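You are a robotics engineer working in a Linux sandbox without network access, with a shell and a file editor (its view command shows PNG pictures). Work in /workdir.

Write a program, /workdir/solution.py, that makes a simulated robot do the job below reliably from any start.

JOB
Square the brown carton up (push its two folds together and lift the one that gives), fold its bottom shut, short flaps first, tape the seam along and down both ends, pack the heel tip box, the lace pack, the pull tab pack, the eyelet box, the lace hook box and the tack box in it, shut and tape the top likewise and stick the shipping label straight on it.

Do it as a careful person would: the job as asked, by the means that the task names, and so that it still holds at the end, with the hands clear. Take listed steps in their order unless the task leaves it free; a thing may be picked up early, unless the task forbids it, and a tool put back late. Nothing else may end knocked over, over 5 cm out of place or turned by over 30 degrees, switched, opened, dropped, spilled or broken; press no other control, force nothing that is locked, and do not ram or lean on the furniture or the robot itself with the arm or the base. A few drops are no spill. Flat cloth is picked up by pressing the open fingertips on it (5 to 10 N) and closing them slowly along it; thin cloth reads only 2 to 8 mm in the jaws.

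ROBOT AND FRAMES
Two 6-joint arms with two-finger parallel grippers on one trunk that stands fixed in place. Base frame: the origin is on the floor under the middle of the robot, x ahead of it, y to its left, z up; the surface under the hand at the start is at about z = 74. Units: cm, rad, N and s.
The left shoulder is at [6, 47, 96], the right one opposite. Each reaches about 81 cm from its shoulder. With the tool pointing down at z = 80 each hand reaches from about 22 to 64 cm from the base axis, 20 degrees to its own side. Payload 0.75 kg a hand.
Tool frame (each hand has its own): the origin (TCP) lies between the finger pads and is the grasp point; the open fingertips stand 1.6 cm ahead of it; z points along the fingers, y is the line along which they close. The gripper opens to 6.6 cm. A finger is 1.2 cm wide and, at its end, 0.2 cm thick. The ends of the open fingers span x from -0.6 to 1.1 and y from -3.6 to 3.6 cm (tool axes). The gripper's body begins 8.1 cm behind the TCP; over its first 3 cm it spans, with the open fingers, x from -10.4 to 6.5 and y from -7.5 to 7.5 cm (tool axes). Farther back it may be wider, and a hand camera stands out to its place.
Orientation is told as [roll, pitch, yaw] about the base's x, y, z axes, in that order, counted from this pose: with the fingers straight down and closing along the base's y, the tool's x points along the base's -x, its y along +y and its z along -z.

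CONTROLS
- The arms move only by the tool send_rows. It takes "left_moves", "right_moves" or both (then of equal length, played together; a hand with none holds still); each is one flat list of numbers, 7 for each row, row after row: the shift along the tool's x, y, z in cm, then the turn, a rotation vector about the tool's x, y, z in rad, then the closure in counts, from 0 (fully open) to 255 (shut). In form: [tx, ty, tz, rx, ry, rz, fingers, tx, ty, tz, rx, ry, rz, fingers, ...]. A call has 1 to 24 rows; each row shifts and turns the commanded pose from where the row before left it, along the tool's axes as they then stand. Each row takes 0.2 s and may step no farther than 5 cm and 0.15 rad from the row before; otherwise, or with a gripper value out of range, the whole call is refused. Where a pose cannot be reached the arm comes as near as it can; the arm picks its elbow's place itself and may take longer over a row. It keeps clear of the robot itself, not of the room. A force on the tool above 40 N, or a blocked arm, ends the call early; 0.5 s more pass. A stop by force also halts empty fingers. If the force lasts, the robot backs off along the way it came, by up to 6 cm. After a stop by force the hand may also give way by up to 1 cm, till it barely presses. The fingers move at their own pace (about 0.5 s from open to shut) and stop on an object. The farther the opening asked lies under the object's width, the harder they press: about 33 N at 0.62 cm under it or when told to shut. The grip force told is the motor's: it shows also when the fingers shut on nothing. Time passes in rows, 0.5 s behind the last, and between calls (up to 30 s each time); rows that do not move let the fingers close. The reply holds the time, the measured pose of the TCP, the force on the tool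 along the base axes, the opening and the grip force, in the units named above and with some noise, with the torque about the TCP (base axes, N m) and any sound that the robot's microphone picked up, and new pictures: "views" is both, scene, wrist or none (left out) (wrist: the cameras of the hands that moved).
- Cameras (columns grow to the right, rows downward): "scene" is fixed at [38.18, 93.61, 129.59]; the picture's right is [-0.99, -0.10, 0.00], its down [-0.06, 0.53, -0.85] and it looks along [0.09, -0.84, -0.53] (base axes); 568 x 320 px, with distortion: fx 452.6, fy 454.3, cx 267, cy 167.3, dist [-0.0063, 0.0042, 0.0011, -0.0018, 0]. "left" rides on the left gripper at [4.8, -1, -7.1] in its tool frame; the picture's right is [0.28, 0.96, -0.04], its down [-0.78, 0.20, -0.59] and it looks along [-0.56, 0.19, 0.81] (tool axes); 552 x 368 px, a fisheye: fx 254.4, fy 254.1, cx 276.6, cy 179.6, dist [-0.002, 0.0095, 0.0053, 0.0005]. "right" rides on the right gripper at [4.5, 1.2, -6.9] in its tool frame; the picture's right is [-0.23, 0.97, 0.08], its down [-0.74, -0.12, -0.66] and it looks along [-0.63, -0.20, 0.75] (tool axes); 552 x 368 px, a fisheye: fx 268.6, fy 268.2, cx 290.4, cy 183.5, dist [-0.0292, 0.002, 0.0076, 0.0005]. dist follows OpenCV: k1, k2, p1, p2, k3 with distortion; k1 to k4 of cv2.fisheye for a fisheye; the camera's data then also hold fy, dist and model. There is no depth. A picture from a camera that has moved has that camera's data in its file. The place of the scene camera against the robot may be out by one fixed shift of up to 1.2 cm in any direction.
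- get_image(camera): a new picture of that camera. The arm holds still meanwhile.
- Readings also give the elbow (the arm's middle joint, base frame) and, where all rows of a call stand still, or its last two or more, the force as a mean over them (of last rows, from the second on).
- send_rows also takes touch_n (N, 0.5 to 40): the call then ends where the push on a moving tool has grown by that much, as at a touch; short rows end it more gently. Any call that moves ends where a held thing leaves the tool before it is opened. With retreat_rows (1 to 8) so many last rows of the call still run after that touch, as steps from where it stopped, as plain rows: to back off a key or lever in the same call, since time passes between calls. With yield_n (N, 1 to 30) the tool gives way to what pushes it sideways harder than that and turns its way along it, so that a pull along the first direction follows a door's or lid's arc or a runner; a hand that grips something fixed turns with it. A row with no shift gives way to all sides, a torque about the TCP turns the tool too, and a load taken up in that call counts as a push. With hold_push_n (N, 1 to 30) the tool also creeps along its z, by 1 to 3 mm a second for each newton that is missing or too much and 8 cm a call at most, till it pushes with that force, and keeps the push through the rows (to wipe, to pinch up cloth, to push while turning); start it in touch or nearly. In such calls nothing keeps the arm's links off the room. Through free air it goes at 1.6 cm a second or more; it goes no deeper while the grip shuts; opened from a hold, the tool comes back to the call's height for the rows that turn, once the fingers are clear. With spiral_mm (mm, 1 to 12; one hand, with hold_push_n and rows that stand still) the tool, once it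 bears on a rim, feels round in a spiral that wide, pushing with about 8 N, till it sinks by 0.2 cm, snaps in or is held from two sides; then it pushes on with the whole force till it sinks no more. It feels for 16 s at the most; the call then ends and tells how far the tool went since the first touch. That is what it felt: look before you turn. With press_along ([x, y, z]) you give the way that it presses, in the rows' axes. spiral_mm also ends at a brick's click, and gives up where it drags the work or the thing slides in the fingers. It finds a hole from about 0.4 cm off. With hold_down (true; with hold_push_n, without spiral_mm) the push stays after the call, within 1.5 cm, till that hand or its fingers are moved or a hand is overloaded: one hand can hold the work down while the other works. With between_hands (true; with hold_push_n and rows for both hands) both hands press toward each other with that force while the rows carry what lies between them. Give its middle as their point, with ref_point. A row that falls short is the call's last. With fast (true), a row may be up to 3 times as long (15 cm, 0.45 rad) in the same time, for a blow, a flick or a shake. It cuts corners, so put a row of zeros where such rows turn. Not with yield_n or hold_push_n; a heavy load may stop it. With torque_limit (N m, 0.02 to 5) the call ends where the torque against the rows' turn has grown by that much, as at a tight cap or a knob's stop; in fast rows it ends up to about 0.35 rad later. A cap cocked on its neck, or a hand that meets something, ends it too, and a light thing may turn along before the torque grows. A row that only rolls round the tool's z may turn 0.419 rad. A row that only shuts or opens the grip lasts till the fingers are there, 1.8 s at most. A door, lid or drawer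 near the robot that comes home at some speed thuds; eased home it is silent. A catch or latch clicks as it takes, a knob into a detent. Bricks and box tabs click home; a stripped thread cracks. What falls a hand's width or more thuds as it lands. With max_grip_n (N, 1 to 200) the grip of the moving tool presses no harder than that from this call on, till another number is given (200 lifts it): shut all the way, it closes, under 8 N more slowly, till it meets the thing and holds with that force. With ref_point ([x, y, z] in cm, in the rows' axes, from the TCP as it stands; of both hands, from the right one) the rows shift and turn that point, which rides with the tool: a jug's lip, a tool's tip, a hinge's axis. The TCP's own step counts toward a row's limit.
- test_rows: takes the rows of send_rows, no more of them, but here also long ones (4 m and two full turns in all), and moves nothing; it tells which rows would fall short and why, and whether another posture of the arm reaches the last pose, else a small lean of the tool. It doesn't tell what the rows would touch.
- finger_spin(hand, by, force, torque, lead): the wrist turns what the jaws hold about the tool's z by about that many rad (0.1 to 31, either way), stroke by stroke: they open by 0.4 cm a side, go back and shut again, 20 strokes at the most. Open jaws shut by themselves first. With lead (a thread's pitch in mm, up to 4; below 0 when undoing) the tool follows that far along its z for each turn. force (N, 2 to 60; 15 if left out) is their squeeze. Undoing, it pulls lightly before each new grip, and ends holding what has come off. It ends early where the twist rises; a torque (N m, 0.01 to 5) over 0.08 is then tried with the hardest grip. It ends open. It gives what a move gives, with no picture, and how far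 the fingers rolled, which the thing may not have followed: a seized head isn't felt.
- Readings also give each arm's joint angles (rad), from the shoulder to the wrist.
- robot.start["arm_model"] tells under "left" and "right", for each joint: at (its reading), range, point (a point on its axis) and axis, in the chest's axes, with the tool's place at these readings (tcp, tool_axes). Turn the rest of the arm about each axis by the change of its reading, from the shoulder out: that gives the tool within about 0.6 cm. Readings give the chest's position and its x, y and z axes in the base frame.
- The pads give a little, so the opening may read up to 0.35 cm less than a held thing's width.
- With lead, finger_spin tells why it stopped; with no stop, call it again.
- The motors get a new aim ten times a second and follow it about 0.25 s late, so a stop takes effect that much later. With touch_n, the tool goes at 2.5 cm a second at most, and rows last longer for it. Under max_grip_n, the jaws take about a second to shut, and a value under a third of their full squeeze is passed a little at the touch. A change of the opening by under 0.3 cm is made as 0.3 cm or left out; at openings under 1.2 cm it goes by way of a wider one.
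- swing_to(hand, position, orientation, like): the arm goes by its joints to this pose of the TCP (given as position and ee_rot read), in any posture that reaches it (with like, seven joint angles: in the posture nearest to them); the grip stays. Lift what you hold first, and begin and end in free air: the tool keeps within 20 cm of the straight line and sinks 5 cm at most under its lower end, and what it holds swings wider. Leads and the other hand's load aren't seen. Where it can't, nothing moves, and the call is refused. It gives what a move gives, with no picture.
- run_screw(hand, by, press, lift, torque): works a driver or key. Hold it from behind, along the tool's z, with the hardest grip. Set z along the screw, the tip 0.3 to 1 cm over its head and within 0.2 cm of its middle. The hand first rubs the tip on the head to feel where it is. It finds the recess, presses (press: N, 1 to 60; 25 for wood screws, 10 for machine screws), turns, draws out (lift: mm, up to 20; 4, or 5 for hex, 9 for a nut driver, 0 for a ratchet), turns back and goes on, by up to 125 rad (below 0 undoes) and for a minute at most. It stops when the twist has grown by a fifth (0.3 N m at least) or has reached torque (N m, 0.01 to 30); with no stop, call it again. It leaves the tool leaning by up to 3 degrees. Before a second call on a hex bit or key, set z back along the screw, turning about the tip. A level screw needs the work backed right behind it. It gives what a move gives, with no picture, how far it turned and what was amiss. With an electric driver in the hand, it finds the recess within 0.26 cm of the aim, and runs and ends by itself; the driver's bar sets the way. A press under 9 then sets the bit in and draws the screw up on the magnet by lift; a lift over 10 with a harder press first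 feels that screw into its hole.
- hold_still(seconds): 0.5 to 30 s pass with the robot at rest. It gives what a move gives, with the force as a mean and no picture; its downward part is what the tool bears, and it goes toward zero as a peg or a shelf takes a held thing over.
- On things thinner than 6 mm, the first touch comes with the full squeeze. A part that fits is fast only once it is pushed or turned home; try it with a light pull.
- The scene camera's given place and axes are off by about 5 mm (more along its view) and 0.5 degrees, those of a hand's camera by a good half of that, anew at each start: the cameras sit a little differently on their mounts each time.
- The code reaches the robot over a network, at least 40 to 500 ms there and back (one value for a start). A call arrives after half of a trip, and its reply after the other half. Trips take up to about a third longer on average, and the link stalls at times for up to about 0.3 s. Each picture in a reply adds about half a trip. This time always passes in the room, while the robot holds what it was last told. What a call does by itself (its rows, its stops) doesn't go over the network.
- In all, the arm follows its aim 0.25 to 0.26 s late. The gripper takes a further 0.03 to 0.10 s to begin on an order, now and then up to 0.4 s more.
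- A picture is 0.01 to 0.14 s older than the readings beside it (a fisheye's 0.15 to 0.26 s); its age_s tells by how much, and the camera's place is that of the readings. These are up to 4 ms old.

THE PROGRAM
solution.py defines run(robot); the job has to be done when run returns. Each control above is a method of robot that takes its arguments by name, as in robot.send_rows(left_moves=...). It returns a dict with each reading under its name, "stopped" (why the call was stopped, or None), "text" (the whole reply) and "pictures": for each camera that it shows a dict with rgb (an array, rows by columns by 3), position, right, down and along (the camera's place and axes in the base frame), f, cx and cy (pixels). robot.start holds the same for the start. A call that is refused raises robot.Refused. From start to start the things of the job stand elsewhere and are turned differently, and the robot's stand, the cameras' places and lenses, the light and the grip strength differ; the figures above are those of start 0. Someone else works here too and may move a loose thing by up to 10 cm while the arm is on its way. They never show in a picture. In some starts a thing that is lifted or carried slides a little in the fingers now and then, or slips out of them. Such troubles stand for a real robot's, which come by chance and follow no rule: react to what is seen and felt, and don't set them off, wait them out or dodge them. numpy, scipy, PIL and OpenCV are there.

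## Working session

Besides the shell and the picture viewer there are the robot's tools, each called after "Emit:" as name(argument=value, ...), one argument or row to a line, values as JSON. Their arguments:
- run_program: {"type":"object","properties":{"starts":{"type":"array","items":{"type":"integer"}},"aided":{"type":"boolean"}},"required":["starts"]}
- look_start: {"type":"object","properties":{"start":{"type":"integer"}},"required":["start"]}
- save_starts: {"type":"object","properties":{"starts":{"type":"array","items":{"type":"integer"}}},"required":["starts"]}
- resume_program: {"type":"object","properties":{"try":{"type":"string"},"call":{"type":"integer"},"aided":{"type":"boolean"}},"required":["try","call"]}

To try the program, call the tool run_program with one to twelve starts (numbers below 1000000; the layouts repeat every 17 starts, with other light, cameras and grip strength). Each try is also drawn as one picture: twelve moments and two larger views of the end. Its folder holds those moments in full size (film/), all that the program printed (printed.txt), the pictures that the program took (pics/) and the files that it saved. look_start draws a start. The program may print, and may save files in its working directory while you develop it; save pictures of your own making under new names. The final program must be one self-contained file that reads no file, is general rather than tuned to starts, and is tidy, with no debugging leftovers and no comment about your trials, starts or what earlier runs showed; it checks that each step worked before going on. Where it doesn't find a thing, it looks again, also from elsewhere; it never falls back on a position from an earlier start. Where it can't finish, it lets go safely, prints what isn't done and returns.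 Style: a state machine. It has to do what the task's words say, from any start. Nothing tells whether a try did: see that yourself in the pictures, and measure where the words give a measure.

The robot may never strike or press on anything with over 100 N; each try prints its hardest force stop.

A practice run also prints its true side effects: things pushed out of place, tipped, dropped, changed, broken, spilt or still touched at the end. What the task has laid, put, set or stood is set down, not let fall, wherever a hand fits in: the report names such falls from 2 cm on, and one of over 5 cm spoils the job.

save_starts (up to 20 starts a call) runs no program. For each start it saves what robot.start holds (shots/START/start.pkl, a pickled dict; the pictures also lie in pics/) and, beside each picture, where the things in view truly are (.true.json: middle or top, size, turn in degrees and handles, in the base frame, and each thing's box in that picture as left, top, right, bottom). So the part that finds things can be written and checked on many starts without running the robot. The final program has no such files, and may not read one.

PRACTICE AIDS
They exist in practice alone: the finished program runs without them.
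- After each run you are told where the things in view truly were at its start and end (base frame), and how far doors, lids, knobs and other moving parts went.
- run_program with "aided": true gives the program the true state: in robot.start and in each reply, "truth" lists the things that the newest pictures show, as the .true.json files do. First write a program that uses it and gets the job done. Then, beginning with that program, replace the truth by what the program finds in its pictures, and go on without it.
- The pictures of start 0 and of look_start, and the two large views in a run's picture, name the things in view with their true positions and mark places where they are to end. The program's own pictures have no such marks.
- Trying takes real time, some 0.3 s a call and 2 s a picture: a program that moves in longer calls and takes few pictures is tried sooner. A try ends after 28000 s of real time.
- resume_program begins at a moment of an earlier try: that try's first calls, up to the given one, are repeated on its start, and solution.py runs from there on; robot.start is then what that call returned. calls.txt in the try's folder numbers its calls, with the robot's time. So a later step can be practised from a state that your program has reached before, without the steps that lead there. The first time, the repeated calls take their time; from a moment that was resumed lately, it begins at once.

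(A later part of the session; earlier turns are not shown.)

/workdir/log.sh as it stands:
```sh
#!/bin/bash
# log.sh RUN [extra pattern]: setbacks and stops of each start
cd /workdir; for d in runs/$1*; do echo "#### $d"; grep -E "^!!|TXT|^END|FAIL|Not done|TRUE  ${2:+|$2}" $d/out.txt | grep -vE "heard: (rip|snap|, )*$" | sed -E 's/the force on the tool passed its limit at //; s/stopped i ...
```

Emit:
run_program(
  starts=[8,9,10,11,12,13,14,15,16,1,2,6],
  aided=true,
)

```text
start 8: the program ran to its end; ended at 1211 s after 550 calls; force stops 0; side effects: none; picture: runs/083_start8/film.png
truly, at the start (base frame, cm): brown carton middle [43.1, -5.7, 74.8], turned -76.0 degrees; heel tip box middle [51.2, 27.6, 77.0], turned -154.0 degrees; brown carton inside top [38.8, -6.7, 83.4], turned -76.0 degrees; lace pack middle [60.8, 33.3, 76.5], turned 24.0 degrees; pull tab pack middle [48.0, 36.4, 76.3], turned 0.0 degrees; eyelet box middle [52.6, 19.5, 76.8], turned 25.0 degrees; lace hook box middle [62.3, 26.0, 76.8], turned 16.0 degrees; tack box middle [58.5, 41.5, 76.7], turned 172.0 degrees; shipping label middle [77.7, -36.2, 82.1], turned -86.0 degrees; brown carton left bottom flap middle [33.6, -4.4, 75.4], turned to 0.0 degrees (shut 90.0, open 0.0); brown carton front bottom flap middle [34.0, -7.9, 74.8], turned to 0.0 degrees (shut 90.0, open 0.0); brown carton left wall middle [42.3, -2.2, 75.4], turned to 2.0 degrees (shut 90.0, open 0.0); brown carton back bottom flap middle [38.0, -24.4, 75.7], turned to 0.0 degrees (shut 90.0, open 0.0); brown carton back wall middle [47.1, -22.2, 75.7], turned to 178.0 degrees (shut 90.0, open 0.0); brown carton right bottom flap middle [39.2, -27.7, 75.1], turned to -0.0 degrees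 (shut 90.0, open 0.0); brown carton left top flap middle [51.0, -0.1, 75.4], turned to 0.0 degrees (shut 90.0, open 0.0)
truly, at the end (base frame, cm): brown carton middle [48.6, 0.8, 79.8], turned -32.0 degrees; shipping label middle [41.9, -9.6, 85.1], turned -124.0 degrees; red tape gun middle [55.2, -41.9, 77.5], turned -12.0 degrees; spares board middle [55.3, 31.1, 74.9], turned 19.0 degrees; brown carton back wall middle [39.6, -14.0, 79.8], turned to 91.1 degrees (shut 90.0, open 0.0); brown carton back top flap middle [41.9, -10.4, 84.9], turned to 90.2 degrees (shut 90.0, open 0.0); brown carton right top flap middle [50.7, -10.9, 84.5], turned to 90.0 degrees (shut 90.0, open 0.0); brown carton right wall middle [54.4, -13.1, 79.8], turned to 88.9 degrees (shut 90.0, open 0.0); brown carton left top flap middle [37.5, -2.3, 84.5], turned to 90.0 degrees (shut 90.0, open 0.0); brown carton front top flap middle [46.3, -2.8, 84.9], turned to 90.3 degrees (shut 90.0, open 0.0)
truly, parts that move: brown carton left bottom flap turns from 90 (shut) to 0 (open) degrees: 0 at the start, 0 to 141.3 on the way, 89.7 at the end; brown carton front bottom flap turns from 90 (shut) to 0 (open) degrees: 0 at the start, -0.3 to 90.3 on the way, 90 at the end; brown carton left wall turns from 90 (shut) to 0 (open) degrees: 2 at the start, 2 to 95.3 on the way, 88.9 at the end; brown carton back bottom flap turns from 90 (shut) to 0 (open) degrees: 0 at the start, 0 to 90.3 on the way, 90 at the end; brown carton back wall turns from 90 (shut) to 0 (open) degrees: 178 at the start, 47.7 to 178 on the way, 91.1 at the end; brown carton right bottom flap turns from 90 (shut) to 0 (open) degrees: -0 at the start, -1.5 to 144.4 on the way, 89.7 at the end; brown carton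 left top flap turns from 90 (shut) to 0 (open) degrees: 0 at the start, 0 to 121.8 on the way, 90 at the end; brown carton right wall turns from 90 (shut) to 0 (open) degrees: 2 at the start, 2 to 132.3 on the way, 88.9 at the end

start 9: the program ran to its end; ended at 1361 s after 566 calls; force stops 0; side effects: none; picture: runs/083_start9/film.png
truly, at the start (base frame, cm): heel tip box middle [55.4, 37.1, 77.3], turned 87.0 degrees; brown carton inside top [44.6, 6.0, 83.8], turned -114.0 degrees; lace pack middle [63.2, 42.3, 76.7], turned 118.0 degrees; pull tab pack middle [62.8, 28.6, 76.6], turned 56.0 degrees; eyelet box middle [54.2, 25.3, 77.0], turned 92.0 degrees; lace hook box middle [48.9, 31.9, 77.0], turned 143.0 degrees; tack box middle [69.3, 35.2, 76.9], turned -46.0 degrees; shipping label middle [63.6, -45.3, 82.4], turned -127.0 degrees; brown carton back bottom flap middle [33.1, -7.4, 76.1], turned to 0.0 degrees (shut 90.0, open 0.0); brown carton back wall middle [41.6, -11.3, 76.1], turned to 178.0 degrees (shut 90.0, open 0.0); brown carton front bottom flap middle [40.1, 8.1, 75.1], turned to 0.0 degrees (shut 90.0, open 0.0); brown carton left bottom flap middle [41.9, 11.1, 75.8], turned to 0.0 degrees (shut 90.0, open 0.0); brown carton back top flap middle [50.2, -15.2, 76.1], turned to 0.0 degrees (shut 90.0, open 0.0); brown carton left wall middle [50.1, 7.4, 75.8], turned to 2.0 degrees (shut 90.0, open 0.0); brown carton front top flap middle [57.2, 0.3, 75.1], turned to 0.0 degrees (shut 90.0, open 0.0); brown carton left top flap middle [58.3, 3.7, 75.8], turned to 0.0 degrees (shut 90.0, open 0.0)
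truly, at the end (base frame, cm): brown carton middle [44.6, 3.4, 80.1], turned -30.0 degrees; shipping label middle [38.3, -7.6, 85.4], turned -121.0 degrees; red tape gun middle [37.9, -35.9, 77.8], turned 36.0 degrees; spares board middle [58.9, 32.9, 75.2], turned -52.0 degrees; brown carton back wall middle [36.1, -11.8, 80.1], turned to 91.3 degrees (shut 90.0, open 0.0); brown carton back top flap middle [38.3, -8.1, 85.2], turned to 90.0 degrees (shut 90.0, open 0.0); label feeder middle [65.6, -46.9, 78.7], turned -127.0 degrees; brown carton right top flap middle [47.1, -8.3, 84.8], turned to 90.0 degrees (shut 90.0, open 0.0); brown carton right wall middle [50.9, -10.4, 80.1], turned to 88.7 degrees (shut 90.0, open 0.0); brown carton back bottom flap middle [38.3, -8.1, 75.1], turned to 90.0 degrees (shut 90.0, open 0.0)
truly, parts that move: brown carton back bottom flap turns from 90 (shut) to 0 (open) degrees: 0 at the start, 0 to 90.3 on the way, 90 at the end; brown carton back wall turns from 90 (shut) to 0 (open) degrees: 178 at the start, 47.3 to 178 on the way, 91.3 at the end; brown carton front bottom flap turns from 90 (shut) to 0 (open) degrees: 0 at the start, -0.5 to 90.3 on the way, 90 at the end; brown carton left bottom flap turns from 90 (shut) to 0 (open) degrees: 0 at the start, -0.5 to 143.2 on the way, 89.7 at the end; brown carton back top flap turns from 90 (shut) to 0 (open) degrees: 0 at the start, -3.1 to 90.3 on the way, 90 at the end; brown carton left wall turns from 90 (shut) to 0 (open) degrees: 2 at the start, 2 to 132.7 on the way, 88.7 at the end; brown carton front top flap turns from 90 (shut) to 0 (open) degrees: 0 at the start, -0.4 to 90.3 on the way, 90.2 at the end; brown carton left top flap turns from 90 (shut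) to 0 (open) degrees: 0 at the start, 0 to 118.3 on the way, 90 at the end

start 10: the program ran to its end; ended at 1391 s after 543 calls; force stops 0; side effects: none; picture: runs/083_start10/film.png
truly, at the start (base frame, cm): brown carton middle [43.0, -0.9, 74.6], turned -78.0 degrees; heel tip box middle [44.1, 29.1, 76.8], turned -49.0 degrees; brown carton inside top [38.7, -1.8, 83.2], turned -78.0 degrees; lace pack middle [33.4, 27.9, 76.2], turned -41.0 degrees; pull tab pack middle [42.2, 20.2, 76.0], turned -22.0 degrees; eyelet box middle [33.3, 20.7, 76.5], turned -24.0 degrees; lace hook box middle [32.5, 36.3, 76.5], turned -107.0 degrees; tack box middle [43.2, 37.4, 76.4], turned 39.0 degrees; shipping label middle [76.2, -33.3, 81.9], turned -100.0 degrees; spares board middle [38.4, 28.5, 74.7], turned -174.0 degrees; brown carton left bottom flap middle [33.5, 0.7, 75.2], turned to 0.0 degrees (shut 90.0, open 0.0); brown carton front bottom flap middle [33.8, -2.9, 74.6], turned to 0.0 degrees (shut 90.0, open 0.0); brown carton left wall middle [42.3, 2.5, 75.2], turned to 2.0 degrees (shut 90.0, open 0.0); brown carton left top flap middle [51.1, 4.4, 75.2], turned to 0.0 degrees (shut 90.0, open 0.0); brown carton back bottom flap middle [37.4, -19.5, 75.5], turned to 0.0 degrees (shut 90.0, open 0.0); brown carton right bottom flap middle [38.5, -22.8, 74.9], turned to -0.0 degrees (shut 90.0, open 0.0)
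truly, at the end (base frame, cm): brown carton middle [48.9, 1.1, 79.6], turned -33.0 degrees; shipping label middle [42.2, -9.4, 84.9], turned -123.0 degrees; spares board middle [38.4, 28.5, 74.7], turned -174.0 degrees; red tape gun middle [53.2, -38.1, 77.3], turned 58.0 degrees; brown carton back wall middle [39.9, -13.7, 79.6], turned to 91.6 degrees (shut 90.0, open 0.0); brown carton back top flap middle [42.2, -10.1, 84.7], turned to 90.1 degrees (shut 90.0, open 0.0); brown carton right top flap middle [50.9, -10.6, 84.3], turned to 90.0 degrees (shut 90.0, open 0.0); brown carton right wall middle [54.6, -12.9, 79.6], turned to 88.4 degrees (shut 90.0, open 0.0); brown carton left top flap middle [37.8, -2.0, 84.3], turned to 90.0 degrees (shut 90.0, open 0.0)
truly, parts that move: brown carton left bottom flap turns from 90 (shut) to 0 (open) degrees: 0 at the start, 0 to 142.5 on the way, 89.7 at the end; brown carton front bottom flap turns from 90 (shut) to 0 (open) degrees: 0 at the start, -0.8 to 90.3 on the way, 90 at the end; brown carton left wall turns from 90 (shut) to 0 (open) degrees: 2 at the start, 2 to 97.4 on the way, 88.4 at the end; brown carton left top flap turns from 90 (shut) to 0 (open) degrees: 0 at the start, 0 to 118.9 on the way, 90 at the end; brown carton back bottom flap turns from 90 (shut) to 0 (open) degrees: 0 at the start, 0 to 90.3 on the way, 90 at the end; brown carton right bottom flap turns from 90 (shut) to 0 (open) degrees: -0 at the start, -2 to 144 on the way, 89.7 at the end; brown carton right wall turns from 90 (shut) to 0 (open) degrees: 2 at the start, 2 to 134.3 on the way, 88.4 at the end; brown carton back wall turns from 90 (shut) to 0 (open) degrees: 178 at the start, 45.7 to 178 on the way, 91.6 at the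 end

start 11: the program ran to its end; ended at 1284 s after 525 calls; force stops 0; side effects: none; picture: runs/083_start11/film.png
truly, at the start (base frame, cm): brown carton middle [37.2, 7.3, 73.2], turned -60.0 degrees; heel tip box middle [36.0, 38.8, 75.3], turned -174.0 degrees; brown carton inside top [33.3, 5.0, 81.9], turned -60.0 degrees; lace pack middle [46.0, 40.8, 75.0], turned 178.0 degrees; pull tab pack middle [37.1, 47.8, 74.8], turned -163.0 degrees; eyelet box middle [46.6, 50.5, 75.1], turned -10.0 degrees; lace hook box middle [47.6, 33.8, 75.1], turned 79.0 degrees; tack box middle [37.7, 31.2, 75.0], turned -37.0 degrees; shipping label middle [73.4, -31.1, 80.6], turned -56.0 degrees; brown carton left bottom flap middle [27.6, 5.8, 73.9], turned to 0.0 degrees (shut 90.0, open 0.0); brown carton front bottom flap middle [29.1, 2.5, 73.2], turned to 0.0 degrees (shut 90.0, open 0.0); brown carton left wall middle [35.4, 10.3, 73.9], turned to 2.0 degrees (shut 90.0, open 0.0); brown carton back bottom flap middle [37.7, -12.1, 74.2], turned to 0.0 degrees (shut 90.0, open 0.0); brown carton back wall middle [45.8, -7.4, 74.2], turned to 178.0 degrees (shut 90.0, open 0.0); brown carton left top flap middle [43.2, 14.8, 73.9], turned to 0.0 degrees (shut 90.0, open 0.0); brown carton front top flap middle [45.3, 12.0, 73.2], turned to 0.0 degrees (shut 90.0, open 0.0)
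truly, at the end (base frame, cm): brown carton middle [44.5, 4.2, 78.3], turned -29.0 degrees; shipping label middle [38.7, -7.2, 83.6], turned -119.0 degrees; spares board middle [42.2, 40.8, 73.3], turned 8.0 degrees; red tape gun middle [51.1, -33.5, 76.0], turned 41.0 degrees; brown carton back wall middle [36.5, -11.2, 78.3], turned to 91.7 degrees (shut 90.0, open 0.0); brown carton back top flap middle [38.6, -7.5, 83.4], turned to 90.1 degrees (shut 90.0, open 0.0); brown carton right top flap middle [47.3, -7.4, 83.0], turned to 90.0 degrees (shut 90.0, open 0.0); brown carton right wall middle [51.1, -9.4, 78.3], turned to 88.3 degrees (shut 90.0, open 0.0)
truly, parts that move: brown carton left bottom flap turns from 90 (shut) to 0 (open) degrees: 0 at the start, -1.4 to 143.2 on the way, 89.7 at the end; brown carton front bottom flap turns from 90 (shut) to 0 (open) degrees: 0 at the start, -1.2 to 90.3 on the way, 90 at the end; brown carton left wall turns from 90 (shut) to 0 (open) degrees: 2 at the start, 2 to 132.7 on the way, 88.3 at the end; brown carton back bottom flap turns from 90 (shut) to 0 (open) degrees: 0 at the start, 0 to 90.3 on the way, 90 at the end; brown carton back wall turns from 90 (shut) to 0 (open) degrees: 178 at the start, 47.3 to 178 on the way, 91.7 at the end; brown carton left top flap turns from 90 (shut) to 0 (open) degrees: 0 at the start, 0 to 120.7 on the way, 90 at the end; brown carton front top flap turns from 90 (shut) to 0 (open) degrees: 0 at the start, -0.6 to 90.3 on the way, 90.2 at the end; brown carton right bottom flap turns from 90 (shut) to 0 (open) degrees: -0 at the start, -0.1 to 144.7 on the way, 89.7 at the end

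start 12: the program ran to its end; ended at 534 s after 251 calls; force stops 0; side effects: none; picture: runs/083_start12/film.png
truly, at the start (base frame, cm): brown carton middle [47.1, 0.9, 74.8], turned -94.0 degrees; heel tip box middle [43.1, 27.5, 76.9], turned -12.0 degrees; brown carton inside top [42.6, 1.2, 83.5], turned -94.0 degrees; lace pack middle [34.2, 27.8, 76.4], turned 69.0 degrees; pull tab pack middle [42.8, 36.8, 76.2], turned -8.0 degrees; eyelet box middle [50.9, 26.2, 76.7], turned -104.0 degrees; lace hook box middle [32.5, 39.4, 76.7], turned 96.0 degrees; tack box middle [51.8, 37.4, 76.6], turned -81.0 degrees; shipping label middle [68.3, -42.4, 82.1], turned -87.0 degrees; brown carton back bottom flap middle [36.7, -15.5, 75.8], turned to 0.0 degrees (shut 90.0, open 0.0); brown carton front bottom flap middle [37.7, 1.5, 74.8], turned to 0.0 degrees (shut 90.0, open 0.0); brown carton left bottom flap middle [38.3, 5.0, 75.5], turned to 0.0 degrees (shut 90.0, open 0.0); brown carton right bottom flap middle [36.8, -19.0, 75.1], turned to -0.0 degrees (shut 90.0, open 0.0); brown carton back wall middle [46.0, -16.1, 75.8], turned to 178.0 degrees (shut 90.0, open 0.0); spares board middle [42.8, 33.2, 74.9], turned 93.0 degrees; brown carton left wall middle [47.3, 4.4, 75.5], turned to 2.0 degrees (shut 90.0, open 0.0)
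truly, at the end (base frame, cm): brown carton middle [36.6, -17.1, 88.3], turned -33.0 degrees; heel tip box middle [43.1, 27.5, 76.9], turned -12.0 degrees; brown carton inside top [41.4, -9.9, 92.7], turned -33.0 degrees; lace pack middle [34.2, 27.8, 76.4], turned 69.0 degrees; eyelet box middle [50.9, 26.2, 76.7], turned -104.0 degrees; lace hook box middle [32.5, 39.4, 76.7], turned 96.0 degrees; tack box middle [51.8, 37.4, 76.6], turned -81.0 degrees; shipping label middle [68.3, -42.4, 82.1], turned -87.0 degrees; brown carton front bottom flap middle [38.5, -14.2, 95.9], turned to 52.9 degrees (shut 90.0, open 0.0); spares board middle [42.8, 33.2, 74.9], turned 93.0 degrees; brown carton right bottom flap middle [48.3, -14.2, 93.0], turned to 88.9 degrees (shut 90.0, open 0.0); brown carton right wall middle [51.8, -16.8, 88.3], turned to 87.7 degrees (shut 90.0, open 0.0); brown carton front top flap middle [36.6, -17.1, 78.9], turned to 0.1 degrees (shut 90.0, open 0.0); brown carton left bottom flap middle [35.0, -5.8, 93.0], turned to 88.9 degrees (shut 90.0, open 0.0); brown carton back bottom flap middle [44.8, -5.8, 95.9], turned to 52.8 degrees (shut 90.0, open 0.0); brown carton right top flap middle [51.7, -16.7, 79.3], turned to 1.4 degrees (shut 90.0, open 0.0)
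truly, parts that move: brown carton back bottom flap turns from 90 (shut) to 0 (open) degrees: 0 at the start, 0 to 90.3 on the way, 52.8 at the end; brown carton front bottom flap turns from 90 (shut) to 0 (open) degrees: 0 at the start, -0.4 to 90.3 on the way, 52.9 at the end; brown carton left bottom flap turns from 90 (shut) to 0 (open) degrees: 0 at the start, -2 to 145.1 on the way, 88.9 at the end; brown carton right bottom flap turns from 90 (shut) to 0 (open) degrees: -0 at the start, -0.5 to 144.2 on the way, 88.9 at the end; brown carton back wall turns from 90 (shut) to 0 (open) degrees: 178 at the start, 47 to 178 on the way, 92.3 at the end; brown carton left wall turns from 90 (shut) to 0 (open) degrees: 2 at the start, 2 to 96.1 on the way, 87.7 at the end; brown carton right wall turns from 90 (shut) to 0 (open) degrees: 2 at the start, 2 to 133 on the way, 87.7 at the end; brown carton right top flap turns from 90 (shut) to 0 (open) degrees: -0 at the start, -0 to 1.4 on the way, 1.4 at the end

start 13: the program ran to its end; ended at 1238 s after 553 calls; force stops 0; side effects: none; picture: runs/083_start13/film.png
truly, at the start (base frame, cm): brown carton middle [45.1, -5.6, 74.0], turned -83.0 degrees; heel tip box middle [63.5, 26.7, 76.2], turned 121.0 degrees; brown carton inside top [40.7, -6.2, 82.7], turned -83.0 degrees; lace pack middle [54.1, 24.4, 75.7], turned -168.0 degrees; pull tab pack middle [66.5, 17.9, 75.5], turned 22.0 degrees; eyelet box middle [53.6, 32.2, 75.9], turned -72.0 degrees; lace hook box middle [63.0, 35.4, 75.9], turned -180.0 degrees; tack box middle [57.0, 17.9, 75.8], turned 57.0 degrees; shipping label middle [70.2, -44.2, 81.3], turned -103.0 degrees; brown carton left wall middle [44.6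, -2.1, 74.7], turned to 2.0 degrees (shut 90.0, open 0.0); brown carton left bottom flap middle [35.7, -3.3, 74.7], turned to 0.0 degrees (shut 90.0, open 0.0); brown carton left top flap middle [53.6, -0.9, 74.7], turned to 0.0 degrees (shut 90.0, open 0.0); spares board middle [59.0, 25.8, 74.1], turned -164.0 degrees; brown carton front bottom flap middle [35.8, -6.8, 74.0], turned to 0.0 degrees (shut 90.0, open 0.0); brown carton front top flap middle [54.4, -4.4, 74.0], turned to 0.0 degrees (shut 90.0, open 0.0); brown carton back bottom flap middle [38.0, -23.6, 75.0], turned to 0.0 degrees (shut 90.0, open 0.0)
truly, at the end (base frame, cm): brown carton middle [48.5, 0.9, 79.1], turned -32.0 degrees; lace hook box middle [63.3, 34.2, 75.9], turned -179.0 degrees; shipping label middle [41.9, -9.7, 84.3], turned -122.0 degrees; red tape gun middle [44.3, -45.5, 76.7], turned -13.0 degrees; brown carton back wall middle [39.7, -14.1, 79.1], turned to 91.6 degrees (shut 90.0, open 0.0); brown carton back top flap middle [42.0, -10.4, 84.1], turned to 90.2 degrees (shut 90.0, open 0.0); brown carton right top flap middle [50.8, -10.9, 83.7], turned to 90.0 degrees (shut 90.0, open 0.0); spares board middle [59.0, 25.8, 74.1], turned -164.0 degrees; brown carton right wall middle [54.5, -13.0, 79.1], turned to 88.4 degrees (shut 90.0, open 0.0); brown carton left top flap middle [37.5, -2.4, 83.7], turned to 90.0 degrees (shut 90.0, open 0.0)
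truly, parts that move: brown carton left wall turns from 90 (shut) to 0 (open) degrees: 2 at the start, 2 to 131.9 on the way, 88.4 at the end; brown carton left bottom flap turns from 90 (shut) to 0 (open) degrees: 0 at the start, 0 to 143.4 on the way, 89.8 at the end; brown carton left top flap turns from 90 (shut) to 0 (open) degrees: 0 at the start, 0 to 123 on the way, 90 at the end; brown carton front bottom flap turns from 90 (shut) to 0 (open) degrees: 0 at the start, -1.2 to 90.3 on the way, 90 at the end; brown carton front top flap turns from 90 (shut) to 0 (open) degrees: 0 at the start, -0.8 to 90.3 on the way, 90.2 at the end; brown carton back bottom flap turns from 90 (shut) to 0 (open) degrees: 0 at the start, 0 to 90.3 on the way, 90 at the end; brown carton back wall turns from 90 (shut) to 0 (open) degrees: 178 at the start, 48.1 to 178 on the way, 91.6 at the end; brown carton back top flap turns from 90 (shut) to 0 (open) degrees: 0 at the start, -0.9 to 90.3 on the way, 90.2 at the end

start 14: the program ran to its end; ended at 1945 s after 793 calls; force stops 0; side effects: none; picture: runs/083_start14/film.png
truly, at the start (base frame, cm): brown carton middle [49.0, 7.5, 75.2], turned -95.0 degrees; heel tip box middle [72.4, 39.5, 77.3], turned 10.0 degrees; brown carton inside top [44.6, 7.9, 83.8], turned -95.0 degrees; lace pack middle [62.4, 37.3, 76.9], turned 5.0 degrees; pull tab pack middle [71.8, 31.0, 76.7], turned 82.0 degrees; eyelet box middle [73.1, 47.6, 77.1], turned 158.0 degrees; lace hook box middle [64.3, 47.5, 77.1], turned 70.0 degrees; tack box middle [64.3, 30.8, 77.0], turned -91.0 degrees; shipping label middle [74.9, -35.8, 82.5], turned -98.0 degrees; brown carton back bottom flap middle [38.1,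 -8.6, 76.1], turned to 0.0 degrees (shut 90.0, open 0.0); brown carton front bottom flap middle [39.7, 8.4, 75.2], turned to 0.0 degrees (shut 90.0, open 0.0); brown carton back wall middle [47.5, -9.4, 76.1], turned to 178.0 degrees (shut 90.0, open 0.0); brown carton left bottom flap middle [40.4, 11.8, 75.8], turned to 0.0 degrees (shut 90.0, open 0.0); brown carton left wall middle [49.3, 11.0, 75.8], turned to 2.0 degrees (shut 90.0, open 0.0); brown carton back top flap middle [56.8, -10.3, 76.1], turned to 0.0 degrees (shut 90.0, open 0.0); brown carton front top flap middle [58.4, 6.7, 75.2], turned to 0.0 degrees (shut 90.0, open 0.0)
truly, at the end (base frame, cm): brown carton middle [48.5, 0.8, 80.2], turned -32.0 degrees; lace hook box middle [64.3, 47.7, 77.1], turned 70.0 degrees; shipping label middle [42.2, -9.7, 85.5], turned -122.0 degrees; red tape gun middle [51.0, -30.0, 77.9], turned -14.0 degrees; brown carton back wall middle [39.6, -14.1, 80.2], turned to 91.5 degrees (shut 90.0, open 0.0); brown carton back top flap middle [41.9, -10.4, 85.3], turned to 90.2 degrees (shut 90.0, open 0.0); spares board middle [68.1, 39.8, 75.3], turned -177.0 degrees; brown carton back bottom flap middle [41.9, -10.4, 75.2], turned to 90.0 degrees (shut 90.0, open 0.0); brown carton left top flap middle [37.5, -2.3, 84.9], turned to 90.0 degrees (shut 90.0, open 0.0)
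truly, parts that move: brown carton back bottom flap turns from 90 (shut) to 0 (open) degrees: 0 at the start, 0 to 90.3 on the way, 90 at the end; brown carton front bottom flap turns from 90 (shut) to 0 (open) degrees: 0 at the start, -6.2 to 90.3 on the way, 90 at the end; brown carton back wall turns from 90 (shut) to 0 (open) degrees: 178 at the start, 48.1 to 178 on the way, 91.5 at the end; brown carton left bottom flap turns from 90 (shut) to 0 (open) degrees: 0 at the start, -1.1 to 147.9 on the way, 89.7 at the end; brown carton left wall turns from 90 (shut) to 0 (open) degrees: 2 at the start, 2 to 131.9 on the way, 88.5 at the end; brown carton back top flap turns from 90 (shut) to 0 (open) degrees: 0 at the start, -1.7 to 90.3 on the way, 90.2 at the end; brown carton front top flap turns from 90 (shut) to 0 (open) degrees: 0 at the start, -1.6 to 90.3 on the way, 90.2 at the end; brown carton right bottom flap turns from 90 (shut) to 0 (open) degrees: -0 at the start, -2 to 149.7 on the way, 89.7 at the end

start 15: the program ran to its end; ended at 1334 s after 562 calls; force stops 0; side effects: none; picture: runs/083_start15/film.png
truly, at the start (base frame, cm): brown carton middle [45.4, 10.3, 75.0], turned -93.0 degrees; heel tip box middle [39.8, 33.0, 77.1], turned 164.0 degrees; brown carton inside top [41.0, 10.5, 83.7], turned -93.0 degrees; lace pack middle [40.8, 41.2, 76.6], turned -46.0 degrees; pull tab pack middle [31.5, 30.6, 76.5], turned 118.0 degrees; eyelet box middle [47.3, 44.3, 76.9], turned -68.0 degrees; lace hook box middle [29.9, 43.9, 76.9], turned -91.0 degrees; tack box middle [47.6, 30.9, 76.8], turned 155.0 degrees; shipping label middle [72.8, -21.8, 82.4], turned -86.0 degrees; brown carton back bottom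 flap middle [35.2, -6.2, 76.0], turned to 0.0 degrees (shut 90.0, open 0.0); brown carton front bottom flap middle [36.1, 10.7, 75.0], turned to 0.0 degrees (shut 90.0, open 0.0); brown carton left bottom flap middle [36.6, 14.2, 75.7], turned to 0.0 degrees (shut 90.0, open 0.0); brown carton right bottom flap middle [35.4, -9.8, 75.3], turned to -0.0 degrees (shut 90.0, open 0.0); brown carton back wall middle [44.6, -6.7, 76.0], turned to 178.0 degrees (shut 90.0, open 0.0); brown carton left wall middle [45.6, 13.8, 75.7], turned to 2.0 degrees (shut 90.0, open 0.0); spares board middle [39.4, 37.7, 75.2], turned 94.0 degrees
truly, at the end (base frame, cm): brown carton middle [43.7, 0.2, 80.1], turned -23.0 degrees; shipping label middle [39.0, -11.3, 85.4], turned -113.0 degrees; spares board middle [39.4, 37.7, 75.2], turned 94.0 degrees; red tape gun middle [48.3, -28.6, 77.8], turned 32.0 degrees; brown carton back wall middle [37.2, -15.9, 80.1], turned to 91.6 degrees (shut 90.0, open 0.0); brown carton back top flap middle [38.9, -12.0, 85.2], turned to 90.1 degrees (shut 90.0, open 0.0); brown carton back bottom flap middle [38.9, -12.0, 75.0], turned to 90.0 degrees (shut 90.0, open 0.0); brown carton left top flap middle [33.3, -4.7, 84.8], turned to 90.0 degrees (shut 90.0, open 0.0); brown carton front top flap middle [42.0, -3.8, 85.2], turned to 90.2 degrees (shut 90.0, open 0.0)
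truly, parts that move: brown carton back bottom flap turns from 90 (shut) to 0 (open) degrees: 0 at the start, 0 to 90.3 on the way, 90 at the end; brown carton front bottom flap turns from 90 (shut) to 0 (open) degrees: 0 at the start, -1.5 to 90.3 on the way, 90 at the end; brown carton left bottom flap turns from 90 (shut) to 0 (open) degrees: 0 at the start, -0.3 to 143.2 on the way, 89.8 at the end; brown carton right bottom flap turns from 90 (shut) to 0 (open) degrees: -0 at the start, -0 to 143.1 on the way, 89.7 at the end; brown carton back wall turns from 90 (shut) to 0 (open) degrees: 178 at the start, 48.5 to 178 on the way, 91.6 at the end; brown carton left wall turns from 90 (shut) to 0 (open) degrees: 2 at the start, 2 to 131.5 on the way, 88.4 at the end; brown carton left top flap turns from 90 (shut) to 0 (open) degrees: 0 at the start, 0 to 115.8 on the way, 90 at the end; brown carton right wall turns from 90 (shut) to 0 (open) degrees: 2 at the start, 2 to 90.1 on the way, 88.4 at the end

start 16: the program ran to its end; ended at 1125 s after 499 calls; force stops 1, the hardest at 40 N; side effects: none; picture: runs/083_start16/film.png
truly, at the start (base frame, cm): brown carton middle [37.3, -1.6, 73.6], turned -81.0 degrees; heel tip box middle [35.4, 32.1, 75.7], turned 63.0 degrees; brown carton inside top [32.9, -2.3, 82.3], turned -81.0 degrees; lace pack middle [45.6, 39.3, 75.2], turned -150.0 degrees; pull tab pack middle [30.6, 39.6, 75.1], turned -78.0 degrees; eyelet box middle [41.4, 44.7, 75.5], turned 156.0 degrees; lace hook box middle [41.0, 25.3, 75.5], turned 17.0 degrees; tack box middle [49.3, 32.0, 75.4], turned 76.0 degrees; shipping label middle [73.3, -35.5, 80.9], turned -85.0 degrees; spares board middle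 [40.3, 35.7, 73.7], turned 28.0 degrees; brown carton left bottom flap middle [27.9, 0.5, 74.3], turned to 0.0 degrees (shut 90.0, open 0.0); brown carton front bottom flap middle [28.0, -3.0, 73.6], turned to 0.0 degrees (shut 90.0, open 0.0); brown carton left wall middle [36.7, 1.9, 74.3], turned to 2.0 degrees (shut 90.0, open 0.0); brown carton back bottom flap middle [30.6, -19.8, 74.6], turned to 0.0 degrees (shut 90.0, open 0.0); brown carton back wall middle [39.9, -18.4, 74.6], turned to 178.0 degrees (shut 90.0, open 0.0); brown carton left top flap middle [45.6, 3.3, 74.3], turned to 0.0 degrees (shut 90.0, open 0.0)
truly, at the end (base frame, cm): brown carton middle [45.6, 3.8, 78.7], turned -31.0 degrees; shipping label middle [38.7, -6.6, 83.9], turned -127.0 degrees; spares board middle [40.3, 35.7, 73.7], turned 28.0 degrees; red tape gun middle [49.6, -39.9, 76.3], turned -5.0 degrees; brown carton back wall middle [36.9, -11.3, 78.7], turned to 90.7 degrees (shut 90.0, open 0.0); brown carton back top flap middle [39.1, -7.5, 83.7], turned to 90.2 degrees (shut 90.0, open 0.0); brown carton right top flap middle [48.0, -7.8, 83.3], turned to 90.0 degrees (shut 90.0, open 0.0); brown carton right wall middle [51.7, -10.0, 78.7], turned to 89.3 degrees (shut 90.0, open 0.0)
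truly, parts that move: brown carton left bottom flap turns from 90 (shut) to 0 (open) degrees: 0 at the start, -0.3 to 140.8 on the way, 89.8 at the end; brown carton front bottom flap turns from 90 (shut) to 0 (open) degrees: 0 at the start, -1.1 to 90.3 on the way, 90 at the end; brown carton left wall turns from 90 (shut) to 0 (open) degrees: 2 at the start, 2 to 98 on the way, 89.3 at the end; brown carton back bottom flap turns from 90 (shut) to 0 (open) degrees: 0 at the start, 0 to 90.3 on the way, 90 at the end; brown carton back wall turns from 90 (shut) to 0 (open) degrees: 178 at the start, 46.8 to 178 on the way, 90.7 at the end; brown carton left top flap turns from 90 (shut) to 0 (open) degrees: 0 at the start, 0 to 120 on the way, 90 at the end; brown carton right bottom flap turns from 90 (shut) to 0 (open) degrees: -0 at the start, -2.2 to 141.3 on the way, 89.7 at the end; brown carton right wall turns from 90 (shut) to 0 (open) degrees: 2 at the start, 2 to 133.2 on the way, 89.3 at the end

start 1: the program ran to its end; ended at 1512 s after 680 calls; force stops 8, the hardest at 50 N; side effects: none; picture: runs/083_start1/film.png
truly, at the start (base frame, cm): brown carton middle [43.6, 16.3, 74.9], turned -77.0 degrees; heel tip box middle [27.8, 41.4, 77.2], turned 5.0 degrees; brown carton inside top [39.3, 15.4, 83.6], turned -77.0 degrees; lace pack middle [24.3, 47.4, 76.5], turned 6.0 degrees; pull tab pack middle [37.9, 46.7, 76.4], turned 49.0 degrees; eyelet box middle [41.0, 39.3, 76.9], turned 146.0 degrees; lace hook box middle [33.0, 53.5, 76.9], turned -70.0 degrees; tack box middle [32.1, 34.1, 76.8], turned 155.0 degrees; shipping label middle [73.0, -24.3, 82.3], turned -78.0 degrees; brown carton back bottom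 flap middle [38.2, -2.3, 75.9], turned to 0.0 degrees (shut 90.0, open 0.0); brown carton right bottom flap middle [39.3, -5.6, 75.2], turned to -0.0 degrees (shut 90.0, open 0.0); brown carton front bottom flap middle [34.5, 14.3, 74.9], turned to 0.0 degrees (shut 90.0, open 0.0); brown carton left bottom flap middle [34.1, 17.8, 75.6], turned to 0.0 degrees (shut 90.0, open 0.0); brown carton back wall middle [47.3, -0.2, 75.9], turned to 178.0 degrees (shut 90.0, open 0.0); spares board middle [32.5, 44.2, 75.0], turned 30.0 degrees; brown carton left wall middle [42.8, 19.8, 75.6], turned to 2.0 degrees (shut 90.0, open 0.0)
truly, at the end (base frame, cm): brown carton middle [43.6, 8.1, 80.0], turned -28.0 degrees; shipping label middle [37.5, -3.5, 85.3], turned -118.0 degrees; spares board middle [32.5, 44.2, 75.0], turned 30.0 degrees; red tape gun middle [47.6, -21.1, 77.7], turned 45.0 degrees; brown carton back wall middle [35.4, -7.2, 80.0], turned to 90.1 degrees (shut 90.0, open 0.0); brown carton back top flap middle [37.4, -3.4, 85.1], turned to 90.2 degrees (shut 90.0, open 0.0); brown carton front top flap middle [41.5, 4.3, 85.1], turned to 90.2 degrees (shut 90.0, open 0.0); brown carton left top flap middle [32.6, 4.2, 84.7], turned to 90.0 degrees (shut 90.0, open 0.0); brown carton left wall middle [28.7, 6.2, 80.0], turned to 89.9 degrees (shut 90.0, open 0.0); brown carton right top flap middle [46.4, -3.2, 84.7], turned to 90.0 degrees (shut 90.0, open 0.0)
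truly, parts that move: brown carton back bottom flap turns from 90 (shut) to 0 (open) degrees: 0 at the start, 0 to 90.3 on the way, 90 at the end; brown carton right bottom flap turns from 90 (shut) to 0 (open) degrees: -0 at the start, -0.1 to 143.6 on the way, 89.7 at the end; brown carton front bottom flap turns from 90 (shut) to 0 (open) degrees: 0 at the start, -2.7 to 90.3 on the way, 90 at the end; brown carton left bottom flap turns from 90 (shut) to 0 (open) degrees: 0 at the start, -1.6 to 144 on the way, 89.7 at the end; brown carton back wall turns from 90 (shut) to 0 (open) degrees: 178 at the start, 49 to 178 on the way, 90.1 at the end; brown carton left wall turns from 90 (shut) to 0 (open) degrees: 2 at the start, 2 to 96.1 on the way, 89.9 at the end; brown carton left top flap turns from 90 (shut) to 0 (open) degrees: 0 at the start, 0 to 121.5 on the way, 90 at the end; brown carton front top flap turns from 90 (shut) to 0 (open) degrees: 0 at the start, -1 to 90.3 on the way, 90.2 at the end

start 2: the program ran to its end; ended at 1410 s after 533 calls; force stops 0; side effects: none; picture: runs/083_start2/film.png
truly, at the start (base frame, cm): brown carton middle [41.2, 12.5, 74.2], turned -68.0 degrees; heel tip box middle [36.2, 32.2, 76.4], turned -55.0 degrees; brown carton inside top [37.1, 10.8, 82.9], turned -68.0 degrees; lace pack middle [32.8, 41.7, 75.8], turned -18.0 degrees; pull tab pack middle [27.6, 29.2, 75.7], turned 12.0 degrees; eyelet box middle [26.4, 37.2, 76.1], turned 135.0 degrees; lace hook box middle [42.3, 42.5, 76.1], turned 169.0 degrees; tack box middle [44.7, 34.8, 76.0], turned 39.0 degrees; shipping label middle [71.9, -32.7, 81.6], turned -95.0 degrees; brown carton front bottom flap middle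 [32.5, 9.0, 74.2], turned to 0.0 degrees (shut 90.0, open 0.0); brown carton left bottom flap middle [31.5, 12.4, 74.9], turned to 0.0 degrees (shut 90.0, open 0.0); brown carton back bottom flap middle [38.9, -6.8, 75.2], turned to 0.0 degrees (shut 90.0, open 0.0); brown carton left wall middle [39.9, 15.7, 74.9], turned to 2.0 degrees (shut 90.0, open 0.0); brown carton right bottom flap middle [40.6, -9.9, 74.5], turned to -0.0 degrees (shut 90.0, open 0.0); brown carton back wall middle [47.6, -3.2, 75.2], turned to 178.0 degrees (shut 90.0, open 0.0); brown carton right wall middle [48.9, -6.5, 74.5], turned to 2.0 degrees (shut 90.0, open 0.0)
truly, at the end (base frame, cm): brown carton middle [44.5, 3.5, 79.3], turned -30.0 degrees; shipping label middle [38.5, -7.3, 84.5], turned -121.0 degrees; spares board middle [34.7, 36.4, 74.3], turned 104.0 degrees; red tape gun middle [47.0, -34.5, 76.9], turned -10.0 degrees; brown carton back wall middle [36.4, -11.9, 79.3], turned to 92.0 degrees (shut 90.0, open 0.0); brown carton back top flap middle [38.6, -8.1, 84.3], turned to 90.1 degrees (shut 90.0, open 0.0); brown carton right top flap middle [47.2, -8.2, 84.0], turned to 90.0 degrees (shut 90.0, open 0.0); brown carton right wall middle [51.1, -10.3, 79.3], turned to 88.0 degrees (shut 90.0, open 0.0)
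truly, parts that move: brown carton front bottom flap turns from 90 (shut) to 0 (open) degrees: 0 at the start, -1.6 to 90.3 on the way, 90 at the end; brown carton left bottom flap turns from 90 (shut) to 0 (open) degrees: 0 at the start, -0.1 to 147.1 on the way, 89.7 at the end; brown carton back bottom flap turns from 90 (shut) to 0 (open) degrees: 0 at the start, 0 to 90.3 on the way, 90 at the end; brown carton left wall turns from 90 (shut) to 0 (open) degrees: 2 at the start, 2 to 132.6 on the way, 88 at the end; brown carton right bottom flap turns from 90 (shut) to 0 (open) degrees: -0 at the start, -1.7 to 148.3 on the way, 89.7 at the end; brown carton back wall turns from 90 (shut) to 0 (open) degrees: 178 at the start, 47.4 to 178 on the way, 92 at the end; brown carton right wall turns from 90 (shut) to 0 (open) degrees: 2 at the start, 2 to 132.6 on the way, 88 at the end; brown carton left top flap turns from 90 (shut) to 0 (open) degrees: 0 at the start, 0 to 122.7 on the way, 90 at the end

start 6: the program ran to its end; ended at 698 s after 306 calls; force stops 0; side effects: none; picture: runs/083_start6/film.png
truly, at the start (base frame, cm): brown carton middle [34.5, 18.2, 73.8], turned -72.0 degrees; heel tip box middle [35.0, 46.7, 75.9], turned -81.0 degrees; brown carton inside top [30.3, 16.8, 82.5], turned -72.0 degrees; lace pack middle [43.7, 48.0, 75.6], turned -6.0 degrees; pull tab pack middle [33.4, 55.6, 75.4], turned -150.0 degrees; eyelet box middle [45.6, 57.7, 75.6], turned 49.0 degrees; lace hook box middle [45.3, 40.2, 75.6], turned 60.0 degrees; tack box middle [35.0, 39.5, 75.6], turned -3.0 degrees; shipping label middle [64.0, -24.4, 81.2], turned -61.0 degrees; brown carton back bottom flap middle [30.7,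 -0.8, 74.8], turned to 0.0 degrees (shut 90.0, open 0.0); brown carton back wall middle [39.7, 2.0, 74.8], turned to 178.0 degrees (shut 90.0, open 0.0); brown carton front bottom flap middle [25.6, 15.3, 73.8], turned to 0.0 degrees (shut 90.0, open 0.0); brown carton left bottom flap middle [24.9, 18.8, 74.5], turned to 0.0 degrees (shut 90.0, open 0.0); brown carton back top flap middle [48.6, 4.9, 74.8], turned to 0.0 degrees (shut 90.0, open 0.0); brown carton left wall middle [33.4, 21.5, 74.5], turned to 2.0 degrees (shut 90.0, open 0.0); brown carton front top flap middle [43.4, 21.0, 73.8], turned to 0.0 degrees (shut 90.0, open 0.0)
truly, at the end (base frame, cm): brown carton middle [27.2, 13.2, 87.3], turned -82.0 degrees; heel tip box middle [35.0, 46.7, 75.9], turned -81.0 degrees; brown carton inside top [35.8, 14.4, 91.8], turned -82.0 degrees; lace pack middle [43.7, 48.0, 75.6], turned -6.0 degrees; pull tab pack middle [33.4, 55.6, 75.4], turned -150.0 degrees; eyelet box middle [45.6, 57.7, 75.6], turned 49.0 degrees; lace hook box middle [45.3, 40.2, 75.6], turned 60.0 degrees; tack box middle [35.0, 39.5, 75.6], turned -3.0 degrees; shipping label middle [64.0, -24.4, 81.2], turned -61.0 degrees; brown carton left wall middle [34.1, 26.3, 87.3], turned to 88.4 degrees (shut 90.0, open 0.0); brown carton left bottom flap middle [34.6, 22.0, 92.0], turned to 90.0 degrees (shut 90.0, open 0.0); brown carton left top flap middle [34.1, 26.3, 78.3], turned to 0.0 degrees (shut 90.0, open 0.0); brown carton back bottom flap middle [40.2, 14.6, 92.4], turned to 90.2 degrees (shut 90.0, open 0.0); spares board middle [39.6, 48.1, 74.0], turned -1.0 degrees; brown carton front bottom flap middle [31.5, 13.8, 92.4], turned to 90.2 degrees (shut 90.0, open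 0.0); red tape gun middle [39.3, -28.0, 76.6], turned 77.0 degrees
truly, parts that move: brown carton back bottom flap turns from 90 (shut) to 0 (open) degrees: 0 at the start, 0 to 90.3 on the way, 90.2 at the end; brown carton back wall turns from 90 (shut) to 0 (open) degrees: 178 at the start, 48.5 to 178 on the way, 91.6 at the end; brown carton front bottom flap turns from 90 (shut) to 0 (open) degrees: 0 at the start, -0.5 to 90.3 on the way, 90.2 at the end; brown carton left bottom flap turns from 90 (shut) to 0 (open) degrees: 0 at the start, 0 to 143 on the way, 90 at the end; brown carton back top flap turns from 90 (shut) to 0 (open) degrees: 0 at the start, -3.7 to 0.3 on the way, -0.3 at the end; brown carton left wall turns from 90 (shut) to 0 (open) degrees: 2 at the start, 2 to 131.5 on the way, 88.4 at the end; brown carton front top flap turns from 90 (shut) to 0 (open) degrees: 0 at the start, 0 to 2.6 on the way, 0.1 at the end; brown carton left top flap turns from 90 (shut) to 0 (open) degrees: 0 at the start, 0 to 0 on the way, 0 at the end
```

```bash
cd /workdir && ./log.sh 083 "   tape " | cut -c1-200
```

```text
#### runs/083_start1
86 row 4 (left): 47 N; 202 right hand out of reach, approached as far as the arm can: row 7 (row 7: the arm can't take that pose; 
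 TRUE (39.5 0.2 88.5) yaw -24.5 up -1.00 corner 88.0 [90 90 90 90]
 tape [1.0, 1.0, 0.8333333333333334]
260 row 1 (left): 50 N; 262 row 1 (left): 45 N; 264 row 1 (left): 45 N; 
!! #266 pack the hand has missed the heel tip box 
!! #320 pack the pull tab pack is no longer where it was 
!! #338 pack the pull tab pack is no longer where it was 
!! #391 pack the hand has missed the lace hook box 
470 row 20 (right): 40 N; 498 row 14 (right): 40 N; 501 row 4 (right): 40 N; 504 row 4 (right): 40 N; 
!! #506 shut_long_flaps row 4 (right): 40 N (t 
 TRUE (39.5 0.4 80.1) yaw -27.9 up 1.00 corner 89.9 [90 90 90 90]
 tape [1.0, 1.0, 1.0]
END #680 t1512 real2236
#### runs/083_start10
 TRUE (46.7 -11.2 88.1) yaw -34.7 up -1.00 corner 88.3 [90 90 90 90]
 tape [1.0, 1.0, 1.0]
!! #226 turn the hands have no room to work 
 TRUE (44.6 -6.5 79.7) yaw -32.7 up 1.00 corner 88.4 [90 90 90 90]
 tape [1.0, 1.0, 1.0]
END #543 t1390 real2119
#### runs/083_start11
 TRUE (40.4 -9.0 86.8) yaw -28.3 up -1.00 corner 88.2 [90 90 90 90]
 tape [0.9583333333333334, 1.0, 1.0]
!! #254 pack the lace pack is no longer where it was 
 TRUE (40.6 -3.8 78.4) yaw -29.0 up 1.00 corner 88.3 [90 90 90 90]
 tape [1.0, 1.0, 1.0]
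END #525 t1284 real1952
#### runs/083_start12
162 heard: thud; 162 row 21 (right): the held thing left the tool; 
!! #163 tape row 21 (right): the held thing left the tool; the commanded pose 
!! #181 tape the tape gun is not to be found 
!! #199 tape the tape gun is not to be found 
!! #228 tape the tape gun is not to be found 
!! #246 tape the tape gun is not to be found 
Not done: shutting and taping the bottom, packing the heel tip box, packing the lace pack, packing the pull ta
END #251 t534 real909
#### runs/083_start13
 tape [0.9583333333333334, 1.0, 1.0]
223 left hand out of reach, approached as far as the arm can: row 1 (row 1: the arm can't take that pose ; 
 TRUE (40.4 9.0 79.3) yaw -83.0 up 1.00 corner 88.2 [-1 0 -1 0]
!! #360 pack the hand has missed the lace hook box 
 TRUE (38.8 11.9 79.3) yaw -91.5 up 1.00 corner 88.2 [-1 0 0 0]
 TRUE (44.6 -6.3 79.3) yaw -31.9 up 1.00 corner 88.4 [90 89 90 90]
 tape [0.9583333333333334, 1.0, 1.0]
END #553 t1238 real1854
#### runs/083_start14
 TRUE (38.3 2.7 88.7) yaw -89.9 up -1.00 corner 88.5 [ 0 -1 0 -1]
 TRUE (46.8 -10.4 89.0) yaw -33.0 up -1.00 corner 87.7 [90 91 90 90]
 tape [0.9583333333333334, 0.041666666666666664, 1.0]
!! #220 tape the tape does not run along the seam and down both ends 
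 TRUE (46.8 -10.4 89.0) yaw -33.0 up -1.00 corner 87.7 [90 91 90 90]
 TRUE (49.7 -10.4 89.0) yaw -25.4 up -1.00 corner 87.8 [90 91 90 90]
 tape [0.875, 0.08333333333333333, 1.0]
!! #299 tape the tape does not run along the seam and down both ends 
 TRUE (49.7 -10.4 89.0) yaw -25.5 up -1.00 corner 87.8 [90 91 90 90]
 TRUE (44.6 -9.0 89.0) yaw -29.5 up -1.00 corner 87.8 [90 91 90 90]
 TRUE (46.7 -10.0 89.0) yaw -25.6 up -1.00 corner 87.8 [90 91 90 90]
 tape [0.9583333333333334, 0.7916666666666666, 1.0]
 TRUE (41.5 6.6 80.6) yaw -73.8 up 1.00 corner 87.8 [-1 0 1 0]
!! #464 pack the hands have no room to work 
!! #480 pack the hands have no room to work 
 TRUE (41.4 8.5 80.6) yaw -88.4 up 1.00 corner 87.8 [-1 0 -1 0]
!! #496 pack the hands have no room to work 
 TRUE (41.4 8.5 80.6) yaw -88.4 up 1.00 corner 87.8 [-1 0 -1 0]
 TRUE (41.4 8.5 80.6) yaw -88.4 up 1.00 corner 87.8 [-1 0 -1 0]
!! #536 pack the lace hook box is no longer where it was 
!! #585 pack the hand has missed the pull tab pack 
 tape [1.0, 1.0, 1.0]
END #793 t1945 real2659
#### runs/083_start15
 TRUE (41.0 -7.9 88.7) yaw -32.3 up -1.00 corner 88.3 [90 90 90 90]
 tape [0.9583333333333334, 1.0, 1.0]
 TRUE (40.4 10.5 80.3) yaw -72.6 up 1.00 corner 88.2 [0 0 1 0]
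!! #294 pack the pull tab pack is no longer where it was 
 TRUE (40.1 -8.0 80.3) yaw -23.2 up 1.00 corner 88.4 [90 90 90 90]
 tape [0.9166666666666666, 1.0, 1.0]
END #562 t1334 real2031
#### runs/083_start16
69 row 5 (left): 40 N; 
 TRUE (40.9 -8.7 87.2) yaw -31.3 up -1.00 corner 89.3 [90 90 90 90]
 tape [1.0, 1.0, 1.0]
 TRUE (41.0 -3.7 78.8) yaw -30.6 up 1.00 corner 89.3 [90 90 90 90]
 tape [1.0, 1.0, 1.0]
END #499 t1125 real1689
#### runs/083_start2
 tape [0.8333333333333334, 1.0, 1.0]
 TRUE (40.6 -3.7 79.5) yaw -29.7 up 1.00 corner 87.9 [90 90 90 90]
 tape [0.9166666666666666, 1.0, 1.0]
END #533 t1410 real2003
#### runs/083_start6
 TRUE (36.4 -3.0 87.5) yaw -18.0 up -1.00 corner 88.7 [90 90 90 90]
 tape [1.0, 1.0, 1.0]
!! #226 turn the hands have no room to work 
!! #246 turn the hands have no room to work 
!! #264 turn the hands have no room to work 
!! #282 turn the hands have no room to work 
!! #300 turn the hands have no room to work 
Not done: packing the heel tip box, packing the lace pack, packing the pull tab pack, packing the eyelet box, 
END #306 t698 real1129
#### runs/083_start8
 TRUE (46.6 -11.1 88.5) yaw -36.7 up -1.00 corner 88.6 [90 90 90 90]
 tape [1.0, 1.0, 1.0]
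!! #277 pack the lace pack is no longer where it was 
 TRUE (44.3 -6.2 80.1) yaw -32.5 up 1.00 corner 88.8 [53 88 53 88]
 TRUE (44.5 -6.4 80.1) yaw -32.3 up 1.00 corner 88.9 [90 90 90 90]
 tape [1.0, 1.0, 1.0]
END #550 t1211 real1796
#### runs/083_start9
 TRUE (40.9 -8.6 88.7) yaw -30.7 up -1.00 corner 88.6 [90 90 90 90]
 tape [1.0, 1.0, 1.0]
!! #288 pack the pull tab pack is no longer where it was 
!! #306 pack the pull tab pack is no longer where it was 
 TRUE (40.3 -3.8 80.3) yaw -30.4 up 1.00 corner 88.7 [90 90 90 90]
 tape [1.0, 1.0, 1.0]
END #566 t1361 real2052
```

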